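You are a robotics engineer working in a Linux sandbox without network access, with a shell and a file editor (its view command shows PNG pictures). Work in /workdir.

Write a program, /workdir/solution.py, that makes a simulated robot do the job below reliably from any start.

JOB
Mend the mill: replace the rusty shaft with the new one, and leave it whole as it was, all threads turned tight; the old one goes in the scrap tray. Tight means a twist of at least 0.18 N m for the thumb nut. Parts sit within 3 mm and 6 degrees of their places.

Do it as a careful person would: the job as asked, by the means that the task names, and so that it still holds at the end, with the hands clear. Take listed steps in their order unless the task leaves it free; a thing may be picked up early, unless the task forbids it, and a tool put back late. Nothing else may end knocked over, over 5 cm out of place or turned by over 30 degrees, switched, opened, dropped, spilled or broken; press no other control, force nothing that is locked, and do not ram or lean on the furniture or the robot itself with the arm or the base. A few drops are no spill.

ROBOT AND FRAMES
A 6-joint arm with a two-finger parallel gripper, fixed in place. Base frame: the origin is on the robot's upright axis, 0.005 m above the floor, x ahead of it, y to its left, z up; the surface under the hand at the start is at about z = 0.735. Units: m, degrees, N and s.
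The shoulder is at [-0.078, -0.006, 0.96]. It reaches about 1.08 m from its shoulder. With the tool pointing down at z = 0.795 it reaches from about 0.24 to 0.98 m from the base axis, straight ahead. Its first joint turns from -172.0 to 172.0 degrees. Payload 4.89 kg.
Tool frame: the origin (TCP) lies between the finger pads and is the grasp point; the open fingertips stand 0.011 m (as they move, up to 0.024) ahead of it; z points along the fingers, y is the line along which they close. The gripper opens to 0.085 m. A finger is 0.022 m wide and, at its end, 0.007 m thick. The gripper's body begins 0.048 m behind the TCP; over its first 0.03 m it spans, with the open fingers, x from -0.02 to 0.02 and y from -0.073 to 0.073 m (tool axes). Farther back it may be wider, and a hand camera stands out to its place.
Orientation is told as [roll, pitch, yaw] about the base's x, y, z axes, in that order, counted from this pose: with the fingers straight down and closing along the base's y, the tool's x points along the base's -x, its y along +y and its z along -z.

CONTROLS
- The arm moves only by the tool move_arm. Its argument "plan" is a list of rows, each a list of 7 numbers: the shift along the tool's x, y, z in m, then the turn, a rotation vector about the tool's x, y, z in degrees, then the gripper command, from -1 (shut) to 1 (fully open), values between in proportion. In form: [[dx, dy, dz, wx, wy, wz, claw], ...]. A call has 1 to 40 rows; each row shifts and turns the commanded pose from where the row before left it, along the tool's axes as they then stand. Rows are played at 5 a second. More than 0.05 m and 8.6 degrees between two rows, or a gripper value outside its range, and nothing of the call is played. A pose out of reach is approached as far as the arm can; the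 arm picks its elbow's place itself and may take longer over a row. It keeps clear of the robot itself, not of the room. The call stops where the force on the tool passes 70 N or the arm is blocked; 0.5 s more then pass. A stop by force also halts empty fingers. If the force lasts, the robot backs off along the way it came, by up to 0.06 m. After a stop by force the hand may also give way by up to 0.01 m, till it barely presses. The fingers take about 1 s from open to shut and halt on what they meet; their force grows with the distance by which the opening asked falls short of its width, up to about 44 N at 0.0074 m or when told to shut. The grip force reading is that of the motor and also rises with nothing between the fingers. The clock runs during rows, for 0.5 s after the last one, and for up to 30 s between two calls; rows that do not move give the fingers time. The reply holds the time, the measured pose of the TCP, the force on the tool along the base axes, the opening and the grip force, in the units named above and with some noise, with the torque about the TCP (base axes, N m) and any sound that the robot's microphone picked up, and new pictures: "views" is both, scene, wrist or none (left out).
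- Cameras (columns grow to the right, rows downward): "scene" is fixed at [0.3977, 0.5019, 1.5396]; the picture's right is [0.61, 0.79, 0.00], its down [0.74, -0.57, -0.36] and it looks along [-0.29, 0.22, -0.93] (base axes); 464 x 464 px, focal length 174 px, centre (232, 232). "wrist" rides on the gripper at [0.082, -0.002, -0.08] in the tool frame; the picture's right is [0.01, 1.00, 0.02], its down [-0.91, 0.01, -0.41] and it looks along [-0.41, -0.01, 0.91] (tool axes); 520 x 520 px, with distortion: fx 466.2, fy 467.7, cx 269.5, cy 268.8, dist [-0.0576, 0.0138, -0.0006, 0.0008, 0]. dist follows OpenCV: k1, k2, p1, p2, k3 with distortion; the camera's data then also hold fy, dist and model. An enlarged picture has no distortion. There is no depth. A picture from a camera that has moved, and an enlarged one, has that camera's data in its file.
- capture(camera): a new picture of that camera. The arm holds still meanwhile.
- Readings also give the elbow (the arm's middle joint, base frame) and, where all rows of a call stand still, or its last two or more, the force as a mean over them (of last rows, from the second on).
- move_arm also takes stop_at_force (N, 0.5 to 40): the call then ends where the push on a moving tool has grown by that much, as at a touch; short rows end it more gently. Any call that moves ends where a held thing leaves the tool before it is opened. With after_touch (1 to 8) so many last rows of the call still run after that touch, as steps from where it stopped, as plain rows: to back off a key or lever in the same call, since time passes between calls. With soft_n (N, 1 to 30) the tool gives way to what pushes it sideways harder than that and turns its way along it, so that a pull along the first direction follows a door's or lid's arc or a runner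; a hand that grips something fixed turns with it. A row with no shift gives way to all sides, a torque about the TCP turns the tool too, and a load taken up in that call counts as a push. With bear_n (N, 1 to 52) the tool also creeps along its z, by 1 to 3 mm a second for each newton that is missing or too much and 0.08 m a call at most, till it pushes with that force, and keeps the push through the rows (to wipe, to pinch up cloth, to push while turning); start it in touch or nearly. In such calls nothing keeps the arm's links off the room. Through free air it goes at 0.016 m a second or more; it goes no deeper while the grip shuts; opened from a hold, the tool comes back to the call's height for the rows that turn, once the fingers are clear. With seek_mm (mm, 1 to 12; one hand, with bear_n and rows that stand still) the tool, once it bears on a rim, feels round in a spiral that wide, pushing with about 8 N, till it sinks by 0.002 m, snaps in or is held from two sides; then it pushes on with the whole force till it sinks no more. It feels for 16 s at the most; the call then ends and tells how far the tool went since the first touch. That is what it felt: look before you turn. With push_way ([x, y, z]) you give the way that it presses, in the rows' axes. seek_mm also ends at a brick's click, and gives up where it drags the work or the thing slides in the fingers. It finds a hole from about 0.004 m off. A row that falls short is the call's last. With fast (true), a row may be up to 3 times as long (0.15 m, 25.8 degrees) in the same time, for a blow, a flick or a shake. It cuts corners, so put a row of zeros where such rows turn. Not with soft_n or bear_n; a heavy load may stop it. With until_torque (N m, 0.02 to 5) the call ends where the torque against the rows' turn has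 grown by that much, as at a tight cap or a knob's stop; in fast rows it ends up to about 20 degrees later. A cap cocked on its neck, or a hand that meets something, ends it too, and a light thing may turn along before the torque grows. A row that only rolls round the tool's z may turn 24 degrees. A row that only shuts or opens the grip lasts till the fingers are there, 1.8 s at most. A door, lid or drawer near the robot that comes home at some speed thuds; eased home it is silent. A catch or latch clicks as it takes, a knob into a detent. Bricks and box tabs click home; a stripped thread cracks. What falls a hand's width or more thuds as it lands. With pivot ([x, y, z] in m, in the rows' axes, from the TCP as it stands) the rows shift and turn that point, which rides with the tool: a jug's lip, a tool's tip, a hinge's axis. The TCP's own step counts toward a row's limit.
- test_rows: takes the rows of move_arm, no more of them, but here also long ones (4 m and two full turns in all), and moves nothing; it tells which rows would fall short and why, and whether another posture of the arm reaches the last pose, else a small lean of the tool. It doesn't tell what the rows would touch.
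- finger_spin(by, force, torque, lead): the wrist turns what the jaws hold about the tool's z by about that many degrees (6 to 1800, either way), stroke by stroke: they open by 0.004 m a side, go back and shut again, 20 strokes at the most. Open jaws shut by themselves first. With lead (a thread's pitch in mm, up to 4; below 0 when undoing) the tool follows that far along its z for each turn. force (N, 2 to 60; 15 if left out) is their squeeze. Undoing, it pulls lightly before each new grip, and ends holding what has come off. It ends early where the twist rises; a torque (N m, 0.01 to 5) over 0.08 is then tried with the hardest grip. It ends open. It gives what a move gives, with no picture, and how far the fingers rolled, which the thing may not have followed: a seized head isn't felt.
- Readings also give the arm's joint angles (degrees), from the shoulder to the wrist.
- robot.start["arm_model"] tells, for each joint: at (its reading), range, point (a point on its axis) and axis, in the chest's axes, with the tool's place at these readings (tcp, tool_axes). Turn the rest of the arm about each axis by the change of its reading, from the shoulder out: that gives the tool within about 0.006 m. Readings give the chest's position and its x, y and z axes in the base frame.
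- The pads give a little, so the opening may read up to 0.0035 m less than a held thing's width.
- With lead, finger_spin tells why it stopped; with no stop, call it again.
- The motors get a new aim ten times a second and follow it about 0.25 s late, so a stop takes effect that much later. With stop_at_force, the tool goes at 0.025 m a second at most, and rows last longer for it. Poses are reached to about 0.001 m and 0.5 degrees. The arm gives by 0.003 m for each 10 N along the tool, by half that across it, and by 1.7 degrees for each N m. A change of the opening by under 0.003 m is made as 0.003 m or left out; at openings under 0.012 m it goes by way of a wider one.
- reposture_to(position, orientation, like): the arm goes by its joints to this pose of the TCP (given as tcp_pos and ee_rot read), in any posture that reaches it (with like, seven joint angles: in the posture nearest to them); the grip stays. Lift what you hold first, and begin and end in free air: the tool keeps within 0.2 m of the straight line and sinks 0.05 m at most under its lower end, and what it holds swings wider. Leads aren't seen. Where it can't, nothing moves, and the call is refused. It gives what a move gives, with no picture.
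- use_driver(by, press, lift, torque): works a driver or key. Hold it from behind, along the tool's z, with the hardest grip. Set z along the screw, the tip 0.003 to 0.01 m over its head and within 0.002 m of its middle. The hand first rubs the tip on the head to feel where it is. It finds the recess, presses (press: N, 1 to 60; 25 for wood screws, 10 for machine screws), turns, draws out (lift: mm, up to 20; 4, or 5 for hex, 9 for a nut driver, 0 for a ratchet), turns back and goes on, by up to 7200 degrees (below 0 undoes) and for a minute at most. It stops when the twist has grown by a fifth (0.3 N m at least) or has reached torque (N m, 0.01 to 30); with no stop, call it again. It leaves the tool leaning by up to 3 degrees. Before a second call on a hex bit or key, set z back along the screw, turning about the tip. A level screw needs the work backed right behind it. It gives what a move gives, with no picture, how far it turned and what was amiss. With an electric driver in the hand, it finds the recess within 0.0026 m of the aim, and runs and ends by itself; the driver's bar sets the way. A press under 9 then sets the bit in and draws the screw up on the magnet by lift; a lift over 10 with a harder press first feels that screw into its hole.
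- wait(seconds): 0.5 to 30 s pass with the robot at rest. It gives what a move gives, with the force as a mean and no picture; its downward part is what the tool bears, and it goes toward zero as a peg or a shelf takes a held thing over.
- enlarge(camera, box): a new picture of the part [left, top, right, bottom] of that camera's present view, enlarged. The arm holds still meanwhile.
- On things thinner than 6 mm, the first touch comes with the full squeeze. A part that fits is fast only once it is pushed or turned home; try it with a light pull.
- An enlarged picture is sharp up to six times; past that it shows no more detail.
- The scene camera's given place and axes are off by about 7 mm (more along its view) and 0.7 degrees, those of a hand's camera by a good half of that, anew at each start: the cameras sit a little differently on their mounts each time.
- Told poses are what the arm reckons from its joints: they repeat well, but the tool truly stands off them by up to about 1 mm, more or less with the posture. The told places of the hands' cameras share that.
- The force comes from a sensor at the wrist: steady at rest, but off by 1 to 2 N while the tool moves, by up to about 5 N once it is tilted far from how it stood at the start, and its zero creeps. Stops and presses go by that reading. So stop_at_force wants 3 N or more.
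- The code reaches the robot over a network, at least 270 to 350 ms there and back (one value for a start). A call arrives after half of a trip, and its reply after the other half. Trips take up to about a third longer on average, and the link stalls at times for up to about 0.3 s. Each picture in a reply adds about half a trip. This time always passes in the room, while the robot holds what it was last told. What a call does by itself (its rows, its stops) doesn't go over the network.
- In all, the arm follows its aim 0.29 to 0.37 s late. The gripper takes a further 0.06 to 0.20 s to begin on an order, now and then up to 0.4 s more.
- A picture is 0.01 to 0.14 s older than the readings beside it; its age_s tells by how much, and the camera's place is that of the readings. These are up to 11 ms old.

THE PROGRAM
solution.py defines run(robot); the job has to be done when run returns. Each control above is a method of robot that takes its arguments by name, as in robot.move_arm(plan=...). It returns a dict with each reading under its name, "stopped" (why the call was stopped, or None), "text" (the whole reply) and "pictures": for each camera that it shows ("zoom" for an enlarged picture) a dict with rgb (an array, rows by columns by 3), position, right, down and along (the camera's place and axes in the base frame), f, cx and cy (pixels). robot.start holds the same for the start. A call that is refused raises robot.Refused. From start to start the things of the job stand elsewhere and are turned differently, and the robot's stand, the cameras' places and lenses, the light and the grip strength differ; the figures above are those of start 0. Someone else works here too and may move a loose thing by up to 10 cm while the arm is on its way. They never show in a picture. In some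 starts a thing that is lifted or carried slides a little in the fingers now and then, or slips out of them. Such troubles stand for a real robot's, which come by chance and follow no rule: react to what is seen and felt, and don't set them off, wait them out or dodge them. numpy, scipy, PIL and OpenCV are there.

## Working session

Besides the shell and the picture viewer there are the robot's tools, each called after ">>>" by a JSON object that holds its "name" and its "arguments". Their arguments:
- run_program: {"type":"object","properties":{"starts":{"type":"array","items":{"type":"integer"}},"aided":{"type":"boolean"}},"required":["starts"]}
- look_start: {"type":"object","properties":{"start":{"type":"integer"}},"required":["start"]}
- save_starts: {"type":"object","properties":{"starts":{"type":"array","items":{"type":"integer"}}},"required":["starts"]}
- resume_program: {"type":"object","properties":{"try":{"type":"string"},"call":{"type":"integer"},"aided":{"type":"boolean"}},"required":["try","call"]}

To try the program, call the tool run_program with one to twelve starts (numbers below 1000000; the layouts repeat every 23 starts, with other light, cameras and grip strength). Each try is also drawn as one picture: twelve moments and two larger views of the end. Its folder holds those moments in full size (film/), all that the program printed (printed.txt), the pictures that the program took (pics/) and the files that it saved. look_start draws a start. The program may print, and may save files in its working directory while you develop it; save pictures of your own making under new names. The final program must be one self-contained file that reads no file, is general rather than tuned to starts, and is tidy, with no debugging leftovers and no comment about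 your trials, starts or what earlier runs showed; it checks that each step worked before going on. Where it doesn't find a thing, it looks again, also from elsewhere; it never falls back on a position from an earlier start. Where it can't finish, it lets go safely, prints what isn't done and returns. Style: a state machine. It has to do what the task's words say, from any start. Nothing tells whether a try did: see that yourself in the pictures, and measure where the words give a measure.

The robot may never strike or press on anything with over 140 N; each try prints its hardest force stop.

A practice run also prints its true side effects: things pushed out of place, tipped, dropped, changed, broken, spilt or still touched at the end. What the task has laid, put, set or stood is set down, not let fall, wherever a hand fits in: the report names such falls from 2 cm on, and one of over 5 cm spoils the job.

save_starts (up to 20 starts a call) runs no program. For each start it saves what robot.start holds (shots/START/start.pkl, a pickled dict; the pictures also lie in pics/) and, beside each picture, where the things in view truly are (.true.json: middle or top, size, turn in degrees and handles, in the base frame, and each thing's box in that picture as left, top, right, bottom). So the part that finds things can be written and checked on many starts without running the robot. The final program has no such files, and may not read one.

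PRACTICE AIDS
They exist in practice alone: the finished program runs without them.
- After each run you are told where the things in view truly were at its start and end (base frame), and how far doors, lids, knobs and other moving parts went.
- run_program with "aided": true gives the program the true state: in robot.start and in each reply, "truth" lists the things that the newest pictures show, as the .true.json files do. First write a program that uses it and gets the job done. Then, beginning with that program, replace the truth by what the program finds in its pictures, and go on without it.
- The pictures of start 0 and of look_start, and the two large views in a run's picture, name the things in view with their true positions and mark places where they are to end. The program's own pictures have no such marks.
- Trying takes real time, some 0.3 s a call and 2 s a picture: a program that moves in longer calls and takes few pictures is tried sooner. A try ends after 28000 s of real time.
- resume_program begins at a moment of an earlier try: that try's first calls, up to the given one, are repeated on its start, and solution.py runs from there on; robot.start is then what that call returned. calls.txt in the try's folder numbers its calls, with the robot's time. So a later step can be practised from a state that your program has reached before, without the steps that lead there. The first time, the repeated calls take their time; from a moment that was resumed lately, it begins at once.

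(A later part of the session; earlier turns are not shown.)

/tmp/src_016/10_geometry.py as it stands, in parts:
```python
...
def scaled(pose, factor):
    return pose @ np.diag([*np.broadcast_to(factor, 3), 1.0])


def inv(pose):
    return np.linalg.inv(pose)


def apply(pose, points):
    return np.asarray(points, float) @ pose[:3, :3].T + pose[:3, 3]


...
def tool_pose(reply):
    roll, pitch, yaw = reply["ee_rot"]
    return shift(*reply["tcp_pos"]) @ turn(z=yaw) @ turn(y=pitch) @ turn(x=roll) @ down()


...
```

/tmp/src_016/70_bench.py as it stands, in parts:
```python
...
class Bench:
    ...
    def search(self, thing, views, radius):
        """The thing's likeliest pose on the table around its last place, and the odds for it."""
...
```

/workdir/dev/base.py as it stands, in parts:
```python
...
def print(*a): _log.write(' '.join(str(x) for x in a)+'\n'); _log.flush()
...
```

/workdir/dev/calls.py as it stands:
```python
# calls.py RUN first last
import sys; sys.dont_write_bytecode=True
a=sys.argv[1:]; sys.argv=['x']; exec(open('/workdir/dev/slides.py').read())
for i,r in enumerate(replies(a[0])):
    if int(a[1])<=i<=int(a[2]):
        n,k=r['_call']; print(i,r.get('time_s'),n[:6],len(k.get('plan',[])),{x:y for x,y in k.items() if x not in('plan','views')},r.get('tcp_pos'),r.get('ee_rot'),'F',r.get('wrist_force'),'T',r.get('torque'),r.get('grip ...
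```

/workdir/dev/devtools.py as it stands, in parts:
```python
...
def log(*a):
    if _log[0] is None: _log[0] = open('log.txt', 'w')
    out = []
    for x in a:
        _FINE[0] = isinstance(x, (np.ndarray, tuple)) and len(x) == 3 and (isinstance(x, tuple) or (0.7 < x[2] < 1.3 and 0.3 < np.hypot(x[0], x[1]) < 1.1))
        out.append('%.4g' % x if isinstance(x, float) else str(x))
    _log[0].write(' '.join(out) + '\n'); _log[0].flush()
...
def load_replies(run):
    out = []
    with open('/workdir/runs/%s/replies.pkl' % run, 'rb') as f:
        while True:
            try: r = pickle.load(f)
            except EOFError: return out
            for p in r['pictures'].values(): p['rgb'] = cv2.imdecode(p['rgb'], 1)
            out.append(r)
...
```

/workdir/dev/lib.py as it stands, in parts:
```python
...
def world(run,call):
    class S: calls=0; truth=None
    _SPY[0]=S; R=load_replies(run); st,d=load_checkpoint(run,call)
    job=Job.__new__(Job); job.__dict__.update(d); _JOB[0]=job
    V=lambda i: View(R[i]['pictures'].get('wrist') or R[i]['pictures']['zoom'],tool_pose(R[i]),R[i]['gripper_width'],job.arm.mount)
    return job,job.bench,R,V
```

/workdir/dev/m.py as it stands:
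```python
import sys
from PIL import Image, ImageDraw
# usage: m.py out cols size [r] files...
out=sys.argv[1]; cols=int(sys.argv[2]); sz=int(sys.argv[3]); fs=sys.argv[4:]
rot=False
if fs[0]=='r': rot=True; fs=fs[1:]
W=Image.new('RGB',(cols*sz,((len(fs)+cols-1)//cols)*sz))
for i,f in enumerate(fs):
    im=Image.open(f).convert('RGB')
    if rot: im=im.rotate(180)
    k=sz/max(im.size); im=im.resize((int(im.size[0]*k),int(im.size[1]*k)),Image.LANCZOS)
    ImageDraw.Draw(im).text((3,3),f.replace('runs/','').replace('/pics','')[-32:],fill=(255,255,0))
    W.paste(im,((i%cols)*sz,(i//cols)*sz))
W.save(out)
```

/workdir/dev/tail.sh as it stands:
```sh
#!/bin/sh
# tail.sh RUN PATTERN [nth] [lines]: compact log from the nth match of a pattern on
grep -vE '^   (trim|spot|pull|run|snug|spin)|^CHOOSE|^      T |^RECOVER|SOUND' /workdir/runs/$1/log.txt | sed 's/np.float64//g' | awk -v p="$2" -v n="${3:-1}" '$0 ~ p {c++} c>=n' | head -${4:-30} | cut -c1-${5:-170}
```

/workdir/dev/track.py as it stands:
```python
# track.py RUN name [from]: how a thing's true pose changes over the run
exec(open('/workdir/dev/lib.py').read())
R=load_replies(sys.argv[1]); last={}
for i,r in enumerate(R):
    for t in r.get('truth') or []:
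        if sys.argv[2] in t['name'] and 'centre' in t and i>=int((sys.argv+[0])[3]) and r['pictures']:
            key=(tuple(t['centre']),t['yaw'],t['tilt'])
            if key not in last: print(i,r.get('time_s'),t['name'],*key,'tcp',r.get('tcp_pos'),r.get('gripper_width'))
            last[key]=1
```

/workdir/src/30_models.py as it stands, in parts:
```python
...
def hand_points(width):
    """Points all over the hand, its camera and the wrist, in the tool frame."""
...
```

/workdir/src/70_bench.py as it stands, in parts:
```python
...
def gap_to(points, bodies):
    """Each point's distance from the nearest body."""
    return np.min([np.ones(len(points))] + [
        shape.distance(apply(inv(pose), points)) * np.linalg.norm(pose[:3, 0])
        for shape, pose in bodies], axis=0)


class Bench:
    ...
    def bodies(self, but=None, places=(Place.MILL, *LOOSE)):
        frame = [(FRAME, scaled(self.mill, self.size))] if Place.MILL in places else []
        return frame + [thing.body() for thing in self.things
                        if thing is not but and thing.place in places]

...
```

```bash
cd /workdir && echo == 53; dev/tail.sh 026_start53 'SELF DROP rusty' 1 12;  echo == 78; dev/tail.sh 026_start78 'SELF DROP rusty' 1 10; echo == 63; dev/tail.sh 026_start63 'SELF DROP collar' 1 12;  echo == 72; dev/tail.sh 026_start72 'SELF DROP crank' 1 14;  dev/tail.sh 026_start72 'LOCATE crank' 3 10; echo == 83; dev/tail.sh 026_start83 'SELF DROP crank' 1 14; echo == 87; dev/tail.sh 026_start87 'SELF DROP collar' 1 8
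```

```text
== 53
   SELF DROP rusty shaft row 22
!! TROUBLE Trouble('practice drop of the rusty shaft')
   FALLEN rusty shaft mill frame [367.0, -39.0, 17.0] tilt 97 tool [355.0, -50.0, 86.0]
LOCATE rusty shaft t 685.8 call 190
   tray 129 (array([0.6739, 0.3851, 0.7473]), 129.0596169315704, array([1.0232, 1.0079, 0.9799]))
   search rusty shaft (0, 0, 0) -4 [0.4326 0.5001 0.7473]
   search rusty shaft (0, 97.5, 0) -61 [0.7939 0.3545 0.7679]
   on mill rusty shaft [(-161, [0.475, 0.662, 0.814], 5), (-112, [0.519, 0.625, 0.825], 1), (-134, [0.471, 0.673, 0.843], 100)]
   search rusty shaft (0, 0, 0) -25 [0.4310 0.5024 0.7473]
   search rusty shaft (0, 97.5, 0) -21 [0.3433 0.5866 0.7679]
   search rusty shaft (0, 0, 0) 3 [0.9889 0.1680 0.7473]
   search rusty shaft (0, 97.5, 0) -13 [0.9 0.8 0.8]
== 78
   SELF DROP rusty shaft row 20
!! TROUBLE Trouble('practice drop of the rusty shaft')
   FALLEN rusty shaft mill frame [290.0, -9.0, 38.0] tilt 71 tool [342.0, -32.0, 128.0]
LOCATE rusty shaft t 534.6 call 157
   tray 109 (array([0.5812, 0.4899, 0.7396]), 128.0562517735415, array([1.0553, 0.9250, 0.9913]))
   search rusty shaft (0, 0, 0) -27 [0.6121 0.3943 0.7396]
   search rusty shaft (0, 97.5, 0) -9 [0.2346 0.4337 0.7604]
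   on mill rusty shaft [(-216, [0.344, 0.752, 0.804], 4), (-150, [0.332, 0.699, 0.813], 1), (-123, [0.339, 0.818, 0.832], 99)]
   search rusty shaft (0, 0, 0) -12 [0.2856 0.7453 0.7396]
   search rusty shaft (0, 97.5, 0) -35 [0.3320 0.5770 0.7604]
== 63
   SELF DROP collar row 8
!! TROUBLE Trouble('practice drop of the collar')
   FALLEN spacer collar mill frame [45.0, -78.0, 9.0] tilt 90 tool [84.0, -135.0, 101.0]
LOCATE collar t 312 call 66
   search collar (0, 0, 0) -26 [0.3963 0.6285 0.7476]
   search collar (0, 90, 0) 116 [0.4010 0.6204 0.7580]
   on mill collar [(-52, [0.423, 0.712, 0.893], 4), (3, [0.442, 0.691, 0.818], 1), (-5, [0.431, 0.688, 0.829], 94)]
   confirm collar 115 [0.4008 0.6200 0.7579] 90
GRASP collar t 346.8 call 73
   plan inf ((0, 0, 5), 20.9, 34, 90, 0, 0.0, -0.0, 0.0) rel yaw 10
   confirm crank 218 [0.3127 0.5750 0.7476] 0
GRASP crank t 355.4 call 75
== 72
   SELF DROP crank row 6
!! TROUBLE Trouble('practice drop of the crank')
   FALLEN mill crank mill frame [-118.0, -83.0, 12.0] tilt 86 tool [-6.0, -143.0, 231.0]
LOCATE crank t 133.2 call 26
   search crank (0, 0, 0) 28 [0.5179 0.8420 0.7355]
   search crank (90, 0, 0) 8 [0.5182 0.7531 0.7469]
   search crank (-90, 0, 0) 175 [0.2846 0.7071 0.7469]
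   on mill crank [(-137, [0.39, 0.713, 0.899], 0), (-20, [0.37, 0.76, 0.81], 2), (-16, [0.412, 0.694, 0.82], 82), (-26, [0.458, 0.751, 0.814], 87)]
   confirm crank 204 [0.2851 0.7064 0.7469] 90
GRASP crank t 197.5 call 33
   plan 7.71 ((73.2, 0, 28), 22.6, 34, 90, 40, 2, 0.0, 0.0) rel yaw 136
   seen 90 78 [1.2 0.4 0.0] [0.0 -0.8 0.0]
LIFT crank t 214.7 call 36
   gripped 0.0228 [0.1 -0.7 0.1]
LOCATE crank t 2481 call 659
   confirm crank -298 [0.3026 0.5730 0.7355] 0
   search crank (0, 0, 0) 6 [0.4853 0.8055 0.7355]
   search crank (90, 0, 0) -3 [0.4873 0.8204 0.7469]
   search crank (-90, 0, 0) 22 [0.4746 0.8163 0.7469]
   on mill crank [(-140, [0.386, 0.719, 0.899], 1), (-19, [0.361, 0.748, 0.812], 2), (-31, [0.428, 0.685, 0.82], 81), (-18, [0.459, 0.751, 0.819], 95)]
   confirm crank -109 [0.5219 0.7350 0.7469] 90
   search crank (0, 0, 0) 27 [0.4893 0.8289 0.7355]
   search crank (90, 0, 0) 6 [0.4133 0.7607 0.7469]
   search crank (-90, 0, 0) 18 [0.5755 0.4295 0.7469]
== 83
   SELF DROP crank row 6
!! TROUBLE Trouble('practice drop of the crank')
   FALLEN mill crank mill frame [-198.0, -156.0, 10.0] tilt 86 tool [-2.0, -146.0, 153.0]
LOCATE crank t 78.3 call 19
   search crank (0, 0, 0) 64 [0.2554 0.6336 0.7464]
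   search crank (90, 0, 0) 70 [0.2520 0.6256 0.7575]
   search crank (-90, 0, 0) 156 [0.2574 0.6362 0.7575]
   on mill crank [(-53, [0.465, 0.58, 0.901], 3), (8, [0.481, 0.562, 0.816], 5), (-5, [0.491, 0.545, 0.831], 90), (14, [0.49, 0.563, 0.831], 97)]
   confirm crank 238 [0.2577 0.6362 0.7575] 90
GRASP crank t 143.4 call 26
   plan 8.03 ((73.2, 0, 28), 22.6, 34, 90, 40, 2, 0.0, 0.0) rel yaw 164
   seen 107 108 [0.1 -0.2 0.0] [-0.0 0.0 -0.0]
   stop: OUT OF REACH [0.1739, 0.6292, 0.805] [-0.2, 1.3, -0.2]
!! TROUBLE OutOfReach('a pose is out of reach')
== 87
   SELF DROP collar row 6
!! TROUBLE Trouble('practice drop of the collar')
   FALLEN spacer collar mill frame [38.0, -61.0, 21.0] tilt 180 tool [28.0, -35.0, 222.0]
LOCATE collar t 1711 call 471
   search collar (0, 0, 0) 46 [0.4621 0.5613 0.7451]
   search collar (0, 90, 0) 47 [0.2543 0.5218 0.7557]
   on mill collar [(-39, [0.369, 0.577, 0.892], 7), (-1, [0.348, 0.618, 0.817], 0), (9, [0.363, 0.612, 0.825], 87)]
   confirm collar 73 [0.2552 0.5243 0.7556] 90
```

```bash
cd /workdir && python3 dev/track.py 026_start72 crank 40 | cut -c1-140; python3 dev/calls.py 026_start83 27 29; cat > /tmp/t.py <<'EOF'
exec(open('/workdir/dev/lib.py').read())
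R=load_replies('026_start83')
for i in (27,28,29): print(R[i]['joint angles'], R[i]['text'][:300] if i==29 else '')
EOF
python3 /tmp/t.py; python3 dev/track.py 026_start70 collar 40 | cut -c1-140;  python3 dev/track.py 026_start53 collar 40 | cut -c1-140; grep -h FALLEN runs/026_start{53,70}/log.txt; python3 dev/m.py /tmp/m.png 3 400 $(ls runs/026_start63/ov/*confirm* | tail -4 | head -2) $(ls runs/026_start72/ov/*confirm* | tail -1) $(ls runs/026_start87/ov/47*confirm* | head -2) $(ls runs/026_start78/pics/*wrist.png | tail -16 | head -1)
```

```text
40 227.2 mill crank (0.331, 0.582, 0.923) 6.0 4 tcp [0.3672, 0.572, 0.9457] 0.0228
41 231.3 mill crank (0.331, 0.582, 0.808) 7.0 4 tcp [0.3673, 0.5723, 0.8309] 0.0228
44 239.6 mill crank (0.332, 0.583, 0.759) 6.0 0 tcp [0.367, 0.5723, 0.827] 0.0344
163 None mill crank (0.331, 0.583, 0.759) 6.0 0 tcp None None
577 2161.7 mill crank (0.324, 0.596, 0.759) 32.0 1 tcp [0.2938, 0.5768, 0.764] 0.0212
579 2164.7 mill crank (0.324, 0.596, 0.771) 32.0 1 tcp [0.2937, 0.5768, 0.7764] 0.0212
580 2169.6 mill crank (0.431, 0.743, 0.948) 32.0 11 tcp [0.4027, 0.7254, 0.9594] 0.0212
581 2171.8 mill crank (0.431, 0.743, 0.942) 32.0 11 tcp [0.4026, 0.7251, 0.9533] 0.0212
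594 2240.9 mill crank (0.431, 0.741, 0.951) 32.0 1 tcp [0.3995, 0.7216, 0.9563] 0.0212
595 2243.2 mill crank (0.431, 0.741, 0.945) 32.0 1 tcp [0.3996, 0.7215, 0.9501] 0.0212
610 2315.2 mill crank (0.43, 0.741, 0.952) 32.0 1 tcp [0.3988, 0.7215, 0.9567] 0.0212
611 2318.1 mill crank (0.42, 0.734, 0.964) 31.0 29 tcp [0.3906, 0.7162, 0.95] 0.0212
614 2329.3 mill crank (0.548, 0.955, 0.748) -132.0 86 tcp [0.3935, 0.7172, 0.948] 0.0336
27 156.3 move_a 29 {} [0.1738, 0.6292, 0.8168] [-0.7, 49.9, -117.7] F [-0.4, 0.9, 0.1] T [-0.02, -0.02, -0.11] 0.0337 
28 158.2 move_a 3 {} [0.1739, 0.6292, 0.8049] [-0.7, 49.9, -117.7] F [-0.2, 1.2, 0.2] T [-0.06, -0.01, -0.11] 0.0337 
29 159.4 move_a 3 {} [0.1739, 0.6292, 0.805] [-0.7, 49.9, -117.7] F [-0.2, 1.3, -0.2] T [-0.03, -0.03, -0.1] 0.0337 
[69.5, 41.9, 0.0, 123.8, 215.5, 94.8, -175.4] 
[69.5, 43.8, 0.0, 123.5, 217.0, 94.8, -175.4] 
[69.5, 43.8, 0.0, 123.5, 217.0, 94.8, -175.4] time_s: 159.4
tcp_pos: [0.1739, 0.6292, 0.805]
ee_rot: [-0.7, 49.9, -117.7]
wrist_force: [-0.2, 1.3, -0.2]
torque: [-0.03, -0.03, -0.1]
gripper_width: 0.0337
grasp_force: 0.0
joint angles: [69.5, 43.8, 0.0, 123.5, 217.0, 94.8, -175.4]
elbow: [0.1559, 0.278, 1.2672]
out of reach, approached as far as
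42 203.8 spacer collar (0.688, 0.238, 0.891) -94.0 0 tcp [0.6875, 0.2379, 0.91] 0.0219
44 208.2 spacer collar (0.688, 0.238, 0.933) -94.0 0 tcp [0.6876, 0.238, 0.9516] 0.0219
48 None spacer collar (0.196, 0.732, 0.003) 40.0 0 tcp None None
40 169.3 spacer collar (0.287, 0.647, 0.758) 136.0 90 tcp [0.2759, 0.6354, 0.82] 0.032
45 179.3 spacer collar (0.287, 0.647, 0.77) 136.0 90 tcp [0.2759, 0.6352, 0.7871] 0.02
46 184.7 spacer collar (0.316, 0.582, 0.81) -160.0 180 tcp [0.3164, 0.5981, 0.8262] 0.02
47 187.5 spacer collar (0.316, 0.582, 0.806) -160.0 180 tcp [0.3163, 0.598, 0.8226] 0.02
50 196.0 spacer collar (0.316, 0.582, 0.758) -160.0 180 tcp [0.3161, 0.5976, 0.8197] 0.032
   FALLEN spacer collar mill frame [-113.0, -160.0, 11.0] tilt 90 tool [-56.0, -151.0, 105.0]
   FALLEN rusty shaft mill frame [367.0, -39.0, 17.0] tilt 97 tool [355.0, -50.0, 86.0]
   FALLEN mill crank mill frame [-157.0, -115.0, 13.0] tilt 86 tool [18.0, -147.0, 178.0]
   FALLEN spacer collar mill frame [-461.0, -523.0, -729.0] tilt 0 tool [7.0, -129.0, 195.0]
   FALLEN bridge bar mill frame [-44.0, -159.0, 5.0] tilt 0 tool [-48.0, -198.0, 86.0]
   FALLEN brass hopper mill frame [-395.0, 152.0, -716.0] tilt 0 tool [-5.0, -163.0, 157.0]
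   FALLEN ring burr mill frame [-0.0, 0.0, 88.0] tilt 0 tool [-7.0, -52.0, 235.0]
```

View /tmp/m.png

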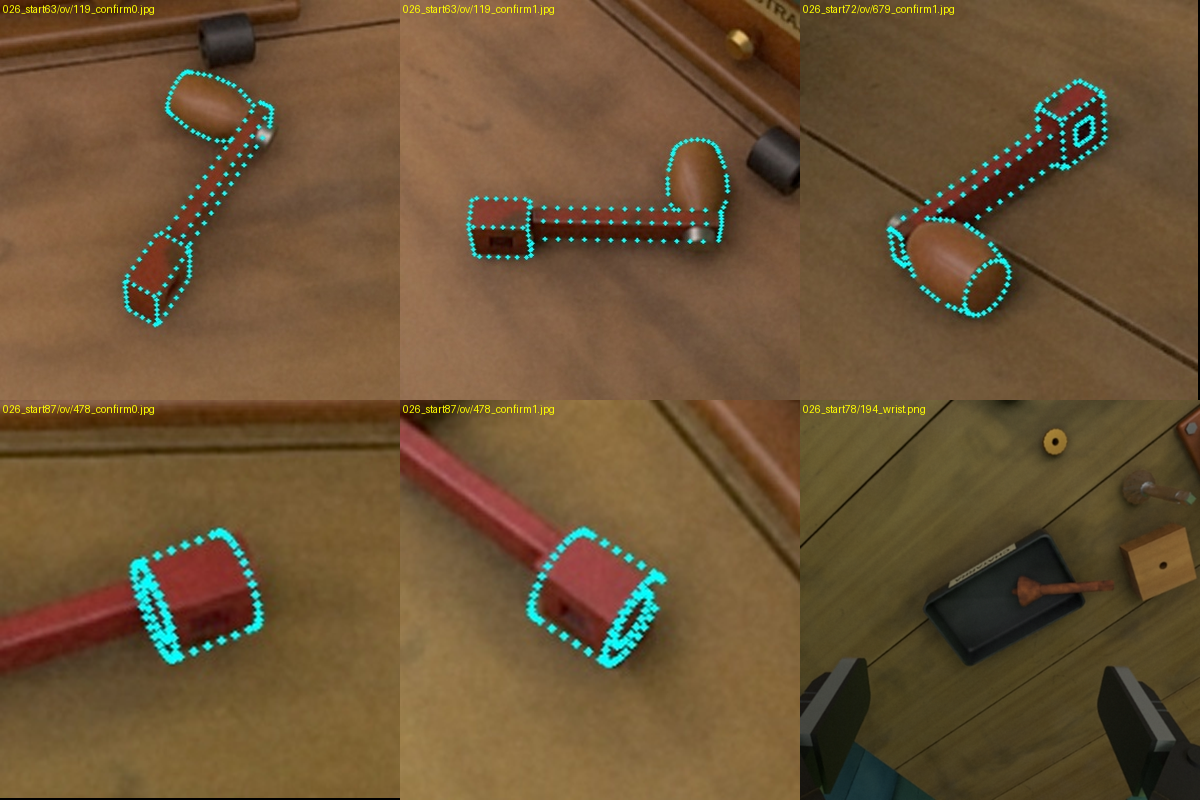

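```bash
cd /workdir && awk '/LOCATE crank/{c++} c>=2' runs/026_start72/log.txt | awk '/LOCATE crank t 21/{f=1} f' | head -75 | cut -c1-160; ls runs/026_start72/ov | awk -F_ '$1>570 && $1<615'
```

```text
573_square0.jpg
573_square1.jpg
574_seen0.jpg
579_grip0.jpg
580_grip0.jpg
581_grip0.jpg
594_grip0.jpg
595_grip0.jpg
610_grip0.jpg
611_grip0.jpg
```

```bash
cd /workdir && awk '/call 569/{f=1} f' runs/026_start72/log.txt | head -75 | cut -c1-160; cd runs/026_start72/ov; python3 /workdir/dev/m.py /tmp/m.png 3 400 579_grip0.jpg 580_grip0.jpg 581_grip0.jpg 594_grip0.jpg 610_grip0.jpg 611_grip0.jpg
```

```text
(no output)
```

View /tmp/m.png

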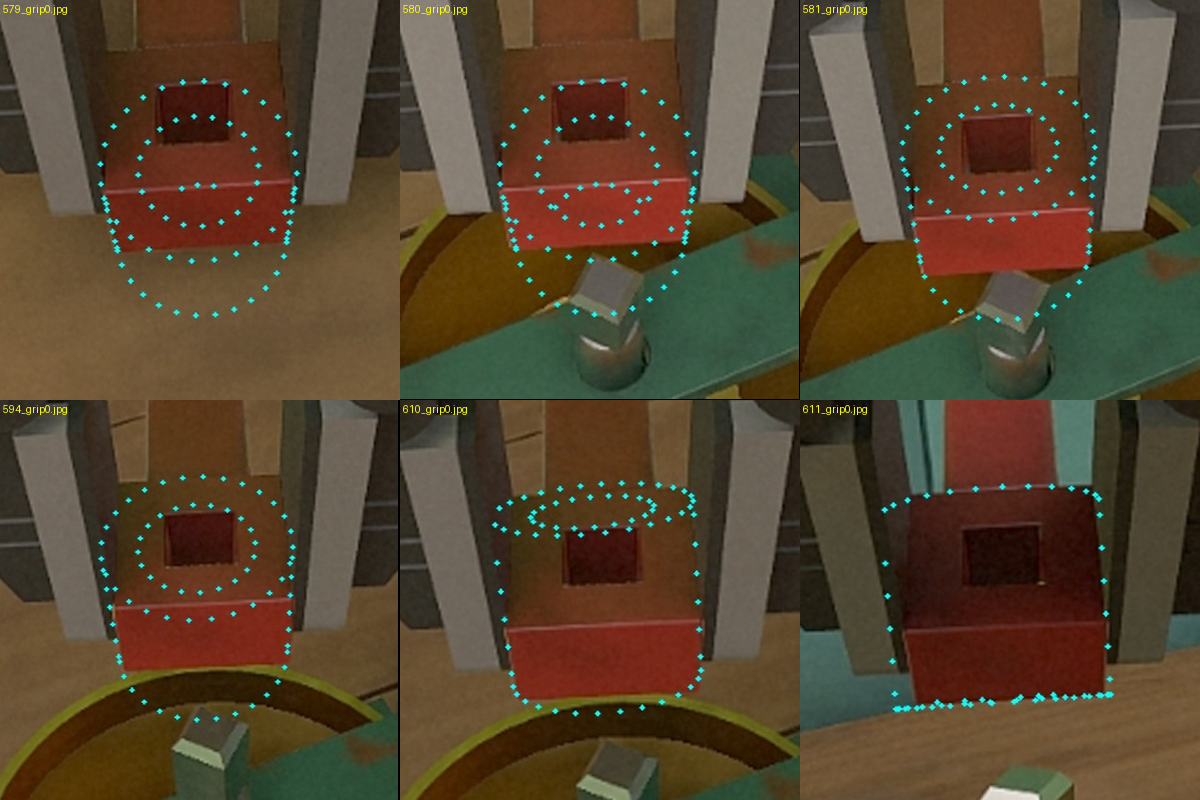

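```bash
cd /workdir && awk '/^LOCATE collar t 2[01]/{f=1} f' runs/026_start72/log.txt | head -36 | cut -c1-170; python3 dev/track.py 026_start72 collar 60 | cut -c1-140 | tail -8
```

```text
LOCATE collar t 2131 call 567
   confirm collar 70 [0.2942 0.5766 0.7354] 0
      T spacer collar true-est(mill axes) [-73.7, 77.3, 2.0] yaw 130 -38.2 tilt 90 0 [0.733, 0.761]
   square 0.88 [-0.5 -0.1 -0.6] 41.98
      T new shaft true-est(mill axes) [0.4, 0.4, 2.0] yaw -86 3.8 tilt 0 0 [0.798, 0.915]
GRASP collar t 2148 call 573
   plan 4.36 ((0, 0, 5), 20.9, 34, 70, 0, 0.0, -0.0, 0.0) rel yaw -36
   seen 6 -19 [-1.2 1.1 -0.0] [0.0 0.0 0.0]
      T spacer collar true-est(mill axes) [-72.1, 77.1, 2.0] yaw 130 -38.2 tilt 90 0 [0.733, 0.761]
LIFT collar t 2160 call 576
   gripped 0.0212 [-0.0 -0.1 -0.1]
      T spacer collar true-est(mill axes) [-73.8, 77.4, 2.1] yaw 130 -38.3 tilt 90 0 [0.733, 0.761]
   grip -8 gain 28 px 35.4 [9.7 0.1 0.9] [-0.1 -11.2 -0.0] w 0.0212 SLID
      T spacer collar true-est(mill axes) [-69.6, 88.3, -9.2] yaw 130 -38.7 tilt 90 11.2 [0.733, 0.761]
SEAT collar t 2165 call 579
   grip -7 gain 5 px 12 [2.5 0.3 -5.5] [0.9 16.8 0.0] w 0.0212 
      T spacer collar true-est(mill axes) [-62.3, -92.5, -194.7] yaw 130 -38.3 tilt 90 0.3 [0.733, 0.761]
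   grip -3 gain 18 px 14.2 [2.2 0.7 -6.2] [0.4 14.9 0.0] w 0.0212 SLID
      T spacer collar true-est(mill axes) [-62.2, -93.9, -194.8] yaw 130 -38.8 tilt 90 14.6 [0.733, 0.761]
   CAUGHT 38.8
   seek [0.0006, -0.0021, -0.0003] 2193
   CAUGHT 38.1
   seek [-0.002, 0.0011, -0.0003] 2213
   CAUGHT 37.6
   seek [0.0035, 0.003, -0.0005] 2234
   CAUGHT 37
SEAT collar t 2239 call 593
   grip -8 gain 7 px 11.6 [-2.1 0.3 1.5] [-0.8 28.1 0.2] w 0.0212 
      T none
   grip -4 gain 5 px 10 [-2.6 -0.0 4.6] [0.0 -16.8 0.0] w 0.0212 
      T none
   trim [-0.7 1.1 0.4] [-0.1 -0.1 -0.1]
   trim [0.8 -0.3 0.0] [-0.1 -0.1 -0.1]
   CAUGHT 37.1
   seek [-0.0026, 0.0015, 0.0] 2267
   CAUGHT 36.9
636 2412.7 spacer collar (0.226, 0.612, 0.798) -107.0 1 tcp [0.2242, 0.6286, 0.8151] 0.0196
637 2415.3 spacer collar (0.226, 0.612, 0.795) -107.0 1 tcp [0.2243, 0.6286, 0.8121] 0.0196
640 2423.7 spacer collar (0.226, 0.611, 0.747) -107.0 0 tcp [0.2244, 0.6281, 0.8086] 0.0316
652 2459.4 spacer collar (0.226, 0.612, 0.747) -107.0 0 tcp [0.2252, 0.6116, 0.7646] 0.0196
654 2462.4 spacer collar (0.226, 0.612, 0.758) -107.0 0 tcp [0.2251, 0.6114, 0.7763] 0.0196
655 2468.7 spacer collar (0.391, 0.716, 0.942) 119.0 0 tcp [0.3911, 0.7168, 0.9598] 0.0196
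656 2471.0 spacer collar (0.391, 0.716, 0.937) 119.0 0 tcp [0.391, 0.7165, 0.9549] 0.0196
659 2481.4 spacer collar (0.391, 0.716, 0.89) 119.0 0 tcp [0.3913, 0.7165, 0.9518] 0.0336
```

```bash
cd /workdir && cat > dev/conf.py <<'EOF'
import glob,re,collections,numpy as np,sys
key=sys.argv[1]
D=collections.defaultdict(lambda:([],[]))
for f in sorted(glob.glob('/workdir/runs/0*/log.txt')):
    if int(f.split('/')[3][:3])<int(sys.argv[2]): continue
    L=open(f).read().split('\n'); name=None
    for i,l in enumerate(L[:-1]):
        m=re.match(r'[A-Z]+ (.*) t \d',l)
        if m: name=m[1]
        m=re.match(r'   confirm (.*?) (-?\d+) \[',l) if key=='confirm' else re.match(r'   '+key+r'() (-?\d+) ',l)
        t=re.search(r'true-est\(mill axes\) (\[.*?\]).* tilt (\d+) ([\d.]+)',L[i+1])
        if m and t:
            e=np.linalg.norm(eval(t[1])[:2]); dt=abs(int(t[2])-float(t[3])); nm=(m[1] or name).replace('left ','').replace('right ','')
            if nm in('collar','bridge bar'): dt=min(dt,180-dt)
            D[nm][0 if e<9 and dt<12 else 1].append(int(m[2]))
for k,(g,b) in D.items(): print(k,len(g),'good',sorted(g)[:12],'med',np.median(g),'| bad',sorted(b)[::-1][:12])
EOF
python3 dev/conf.py confirm 18; echo; python3 dev/conf.py seen 18; echo; python3 dev/conf.py grip 18
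```

```text
rusty shaft 92 good [92, 94, 96, 98, 101, 102, 104, 106, 109, 109, 109, 110] med 130.5 | bad []
new shaft 42 good [31, 52, 67, 69, 84, 89, 89, 91, 93, 94, 98, 100] med 108.5 | bad [40, 31, 23, 22, 16, -156, -164]
ring burr 39 good [124, 129, 159, 229, 233, 242, 243, 245, 245, 246, 247, 250] med 260.0 | bad [109, 96]
hopper 47 good [235, 273, 283, 284, 293, 301, 347, 352, 376, 386, 387, 387] med 427.0 | bad [189, 83, -82, -83, -206, -210, -253, -266]
bridge bar 36 good [189, 192, 259, 261, 262, 263, 264, 267, 267, 269, 276, 276] med 281.5 | bad [42, 14, -23, -27, -29, -48, -90, -113]
nut 67 good [86, 114, 119, 127, 141, 145, 146, 150, 156, 160, 161, 161] med 173.0 | bad [175, 112, 109, 97, 94, 87, 78, 78, 77, 77, 75, 74]
collar 68 good [97, 99, 100, 101, 106, 111, 112, 112, 115, 128, 129, 146] med 174.5 | bad [113, 96, 73, 70, 65, 30, -10, -88, -91, -138]
crank 58 good [122, 122, 124, 125, 126, 126, 128, 129, 133, 138, 139, 141] med 214.5 | bad [49, 39, -23, -42, -67, -109, -142, -263, -298]

crank 95 good [58, 65, 66, 70, 70, 72, 73, 73, 73, 74, 75, 77] med 100.0 | bad []
collar 102 good [43, 47, 49, 50, 50, 51, 51, 52, 52, 52, 53, 54] med 70.0 | bad [6]
nut 138 good [43, 48, 49, 49, 52, 53, 53, 54, 54, 54, 54, 55] med 64.0 | bad [39, 16, 8, 4, 2, -1, -1, -1, -2, -5, -6, -11]
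bridge bar 72 good [16, 77, 78, 78, 84, 84, 85, 86, 87, 87, 87, 88] med 102.0 | bad [-96]
hopper 91 good [40, 44, 48, 61, 62, 64, 65, 67, 77, 80, 84, 84] med 132.0 | bad [14, -47]
ring burr 74 good [49, 58, 59, 60, 60, 63, 64, 64, 65, 65, 65, 68] med 77.5 | bad [41, -21, -22]
rusty shaft 58 good [37, 38, 42, 44, 46, 47, 47, 49, 51, 53, 54, 54] med 64.5 | bad []
new shaft 39 good [18, 20, 30, 31, 35, 39, 40, 42, 42, 45, 46, 46] med 55.0 | bad []

crank 209 good [-14, 14, 30, 31, 32, 33, 33, 33, 33, 34, 35, 35] med 59.0 | bad []
collar 234 good [49, 50, 50, 51, 51, 51, 51, 52, 52, 52, 52, 52] med 63.0 | bad [70, 65, 62, -3, -7, -8]
nut 343 good [14, 40, 41, 44, 45, 45, 46, 46, 46, 46, 46, 46] med 54.0 | bad [65, 65, 64, 64, 64, 63, 63, 63, 63, 62, 62, 61]
bridge bar 171 good [71, 73, 76, 82, 84, 85, 86, 86, 89, 90, 90, 91] med 114.0 | bad []
hopper 239 good [48, 50, 52, 57, 59, 62, 62, 63, 63, 63, 64, 64] med 99.0 | bad []
ring burr 216 good [48, 50, 60, 61, 62, 62, 63, 64, 64, 65, 65, 66] med 90.0 | bad [91, 83, 72, 70]
rusty shaft 181 good [39, 42, 44, 44, 45, 47, 48, 49, 49, 50, 50, 51] med 65.0 | bad []
new shaft 105 good [15, 17, 19, 19, 20, 21, 23, 23, 24, 24, 25, 26] med 46.0 | bad []
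```

```bash
cd /workdir && cat > /tmp/t.py <<'EOF'
exec(open('/workdir/dev/lib.py').read())
job,b,R,V=world('026_start47',52)
p=job.part
for i,r in enumerate(R):
    if i>52 and r.get('stopped'):
        tool=tool_pose(r); pts=apply(tool,hand_points(0.032)); g=gap_to(pts,b.bodies(p))
        print(i,'gap',round(g.min()*1000,1),hand_points(0.032)[g.argmin()],'low',round((pts[:,2].min()-b.table)*1000,1), r['wrist_force'],r['torque'])
        c=apply(scaled(b.mill,b.size),[[-69.9,-56.3,73.6],[-55.45,0,161]]); print('    corner, stud in tool',apply(inv(tool),c)*1000)
EOF
python3 /tmp/t.py | head -24
```

```text
55 gap 9.0 [-0.019 -0.063 -0.065] low 5.9 [1.3, -0.2, -0.7] [-0.05, 0.14, -0.1]
    corner, stud in tool [[  -0.319  -65.629  -70.27 ]
 [  53.903 -122.49  -143.92 ]]
61 gap 1.4 [ 0.019  0.063 -0.065] low 13.6 [0.1, -0.3, 0.2] [0.0, 0.03, -0.08]
    corner, stud in tool [[  13.634   62.415  -66.941]
 [ -33.387  117.364 -146.736]]
68 gap 2.6 [-0.019 -0.063 -0.05 ] low 21.1 [0.8, -0.2, 0.3] [0.04, 0.07, -0.08]
    corner, stud in tool [[ -12.605  -62.063  -63.106]
 [  40.866 -116.574 -139.046]]
74 gap 1.2 [ 0.019  0.063 -0.065] low 13.3 [0.5, -0.5, 0.3] [0.04, 0.02, -0.11]
    corner, stud in tool [[  13.669   62.475  -67.325]
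 [ -33.626  117.782 -146.71 ]]
80 gap 6.1 [-0.019 -0.063 -0.065] low 15.0 [0.1, 1.1, -0.5] [-0.09, 0.06, 0.04]
    corner, stud in tool [[  -6.647  -63.659  -65.706]
 [  47.843 -119.147 -140.201]]
86 gap 1.0 [ 0.019  0.063 -0.065] low 13.2 [0.7, -0.2, 0.5] [0.03, 0.02, -0.07]
    corner, stud in tool [[  13.721   62.451  -67.519]
 [ -33.506  117.717 -146.972]]
92 gap 2.8 [-0.019 -0.063 -0.05 ] low 21.4 [0.2, -0.1, 0.4] [0.0, -0.01, -0.05]
    corner, stud in tool [[ -12.429  -62.41   -63.025]
 [  41.691 -117.399 -138.157]]
99 gap 1.2 [ 0.019  0.063 -0.065] low 12.8 [0.8, -0.1, -0.1] [-0.01, 0.06, -0.05]
    corner, stud in tool [[  13.628   62.604  -67.424]
 [ -33.114  117.831 -147.19 ]]
```

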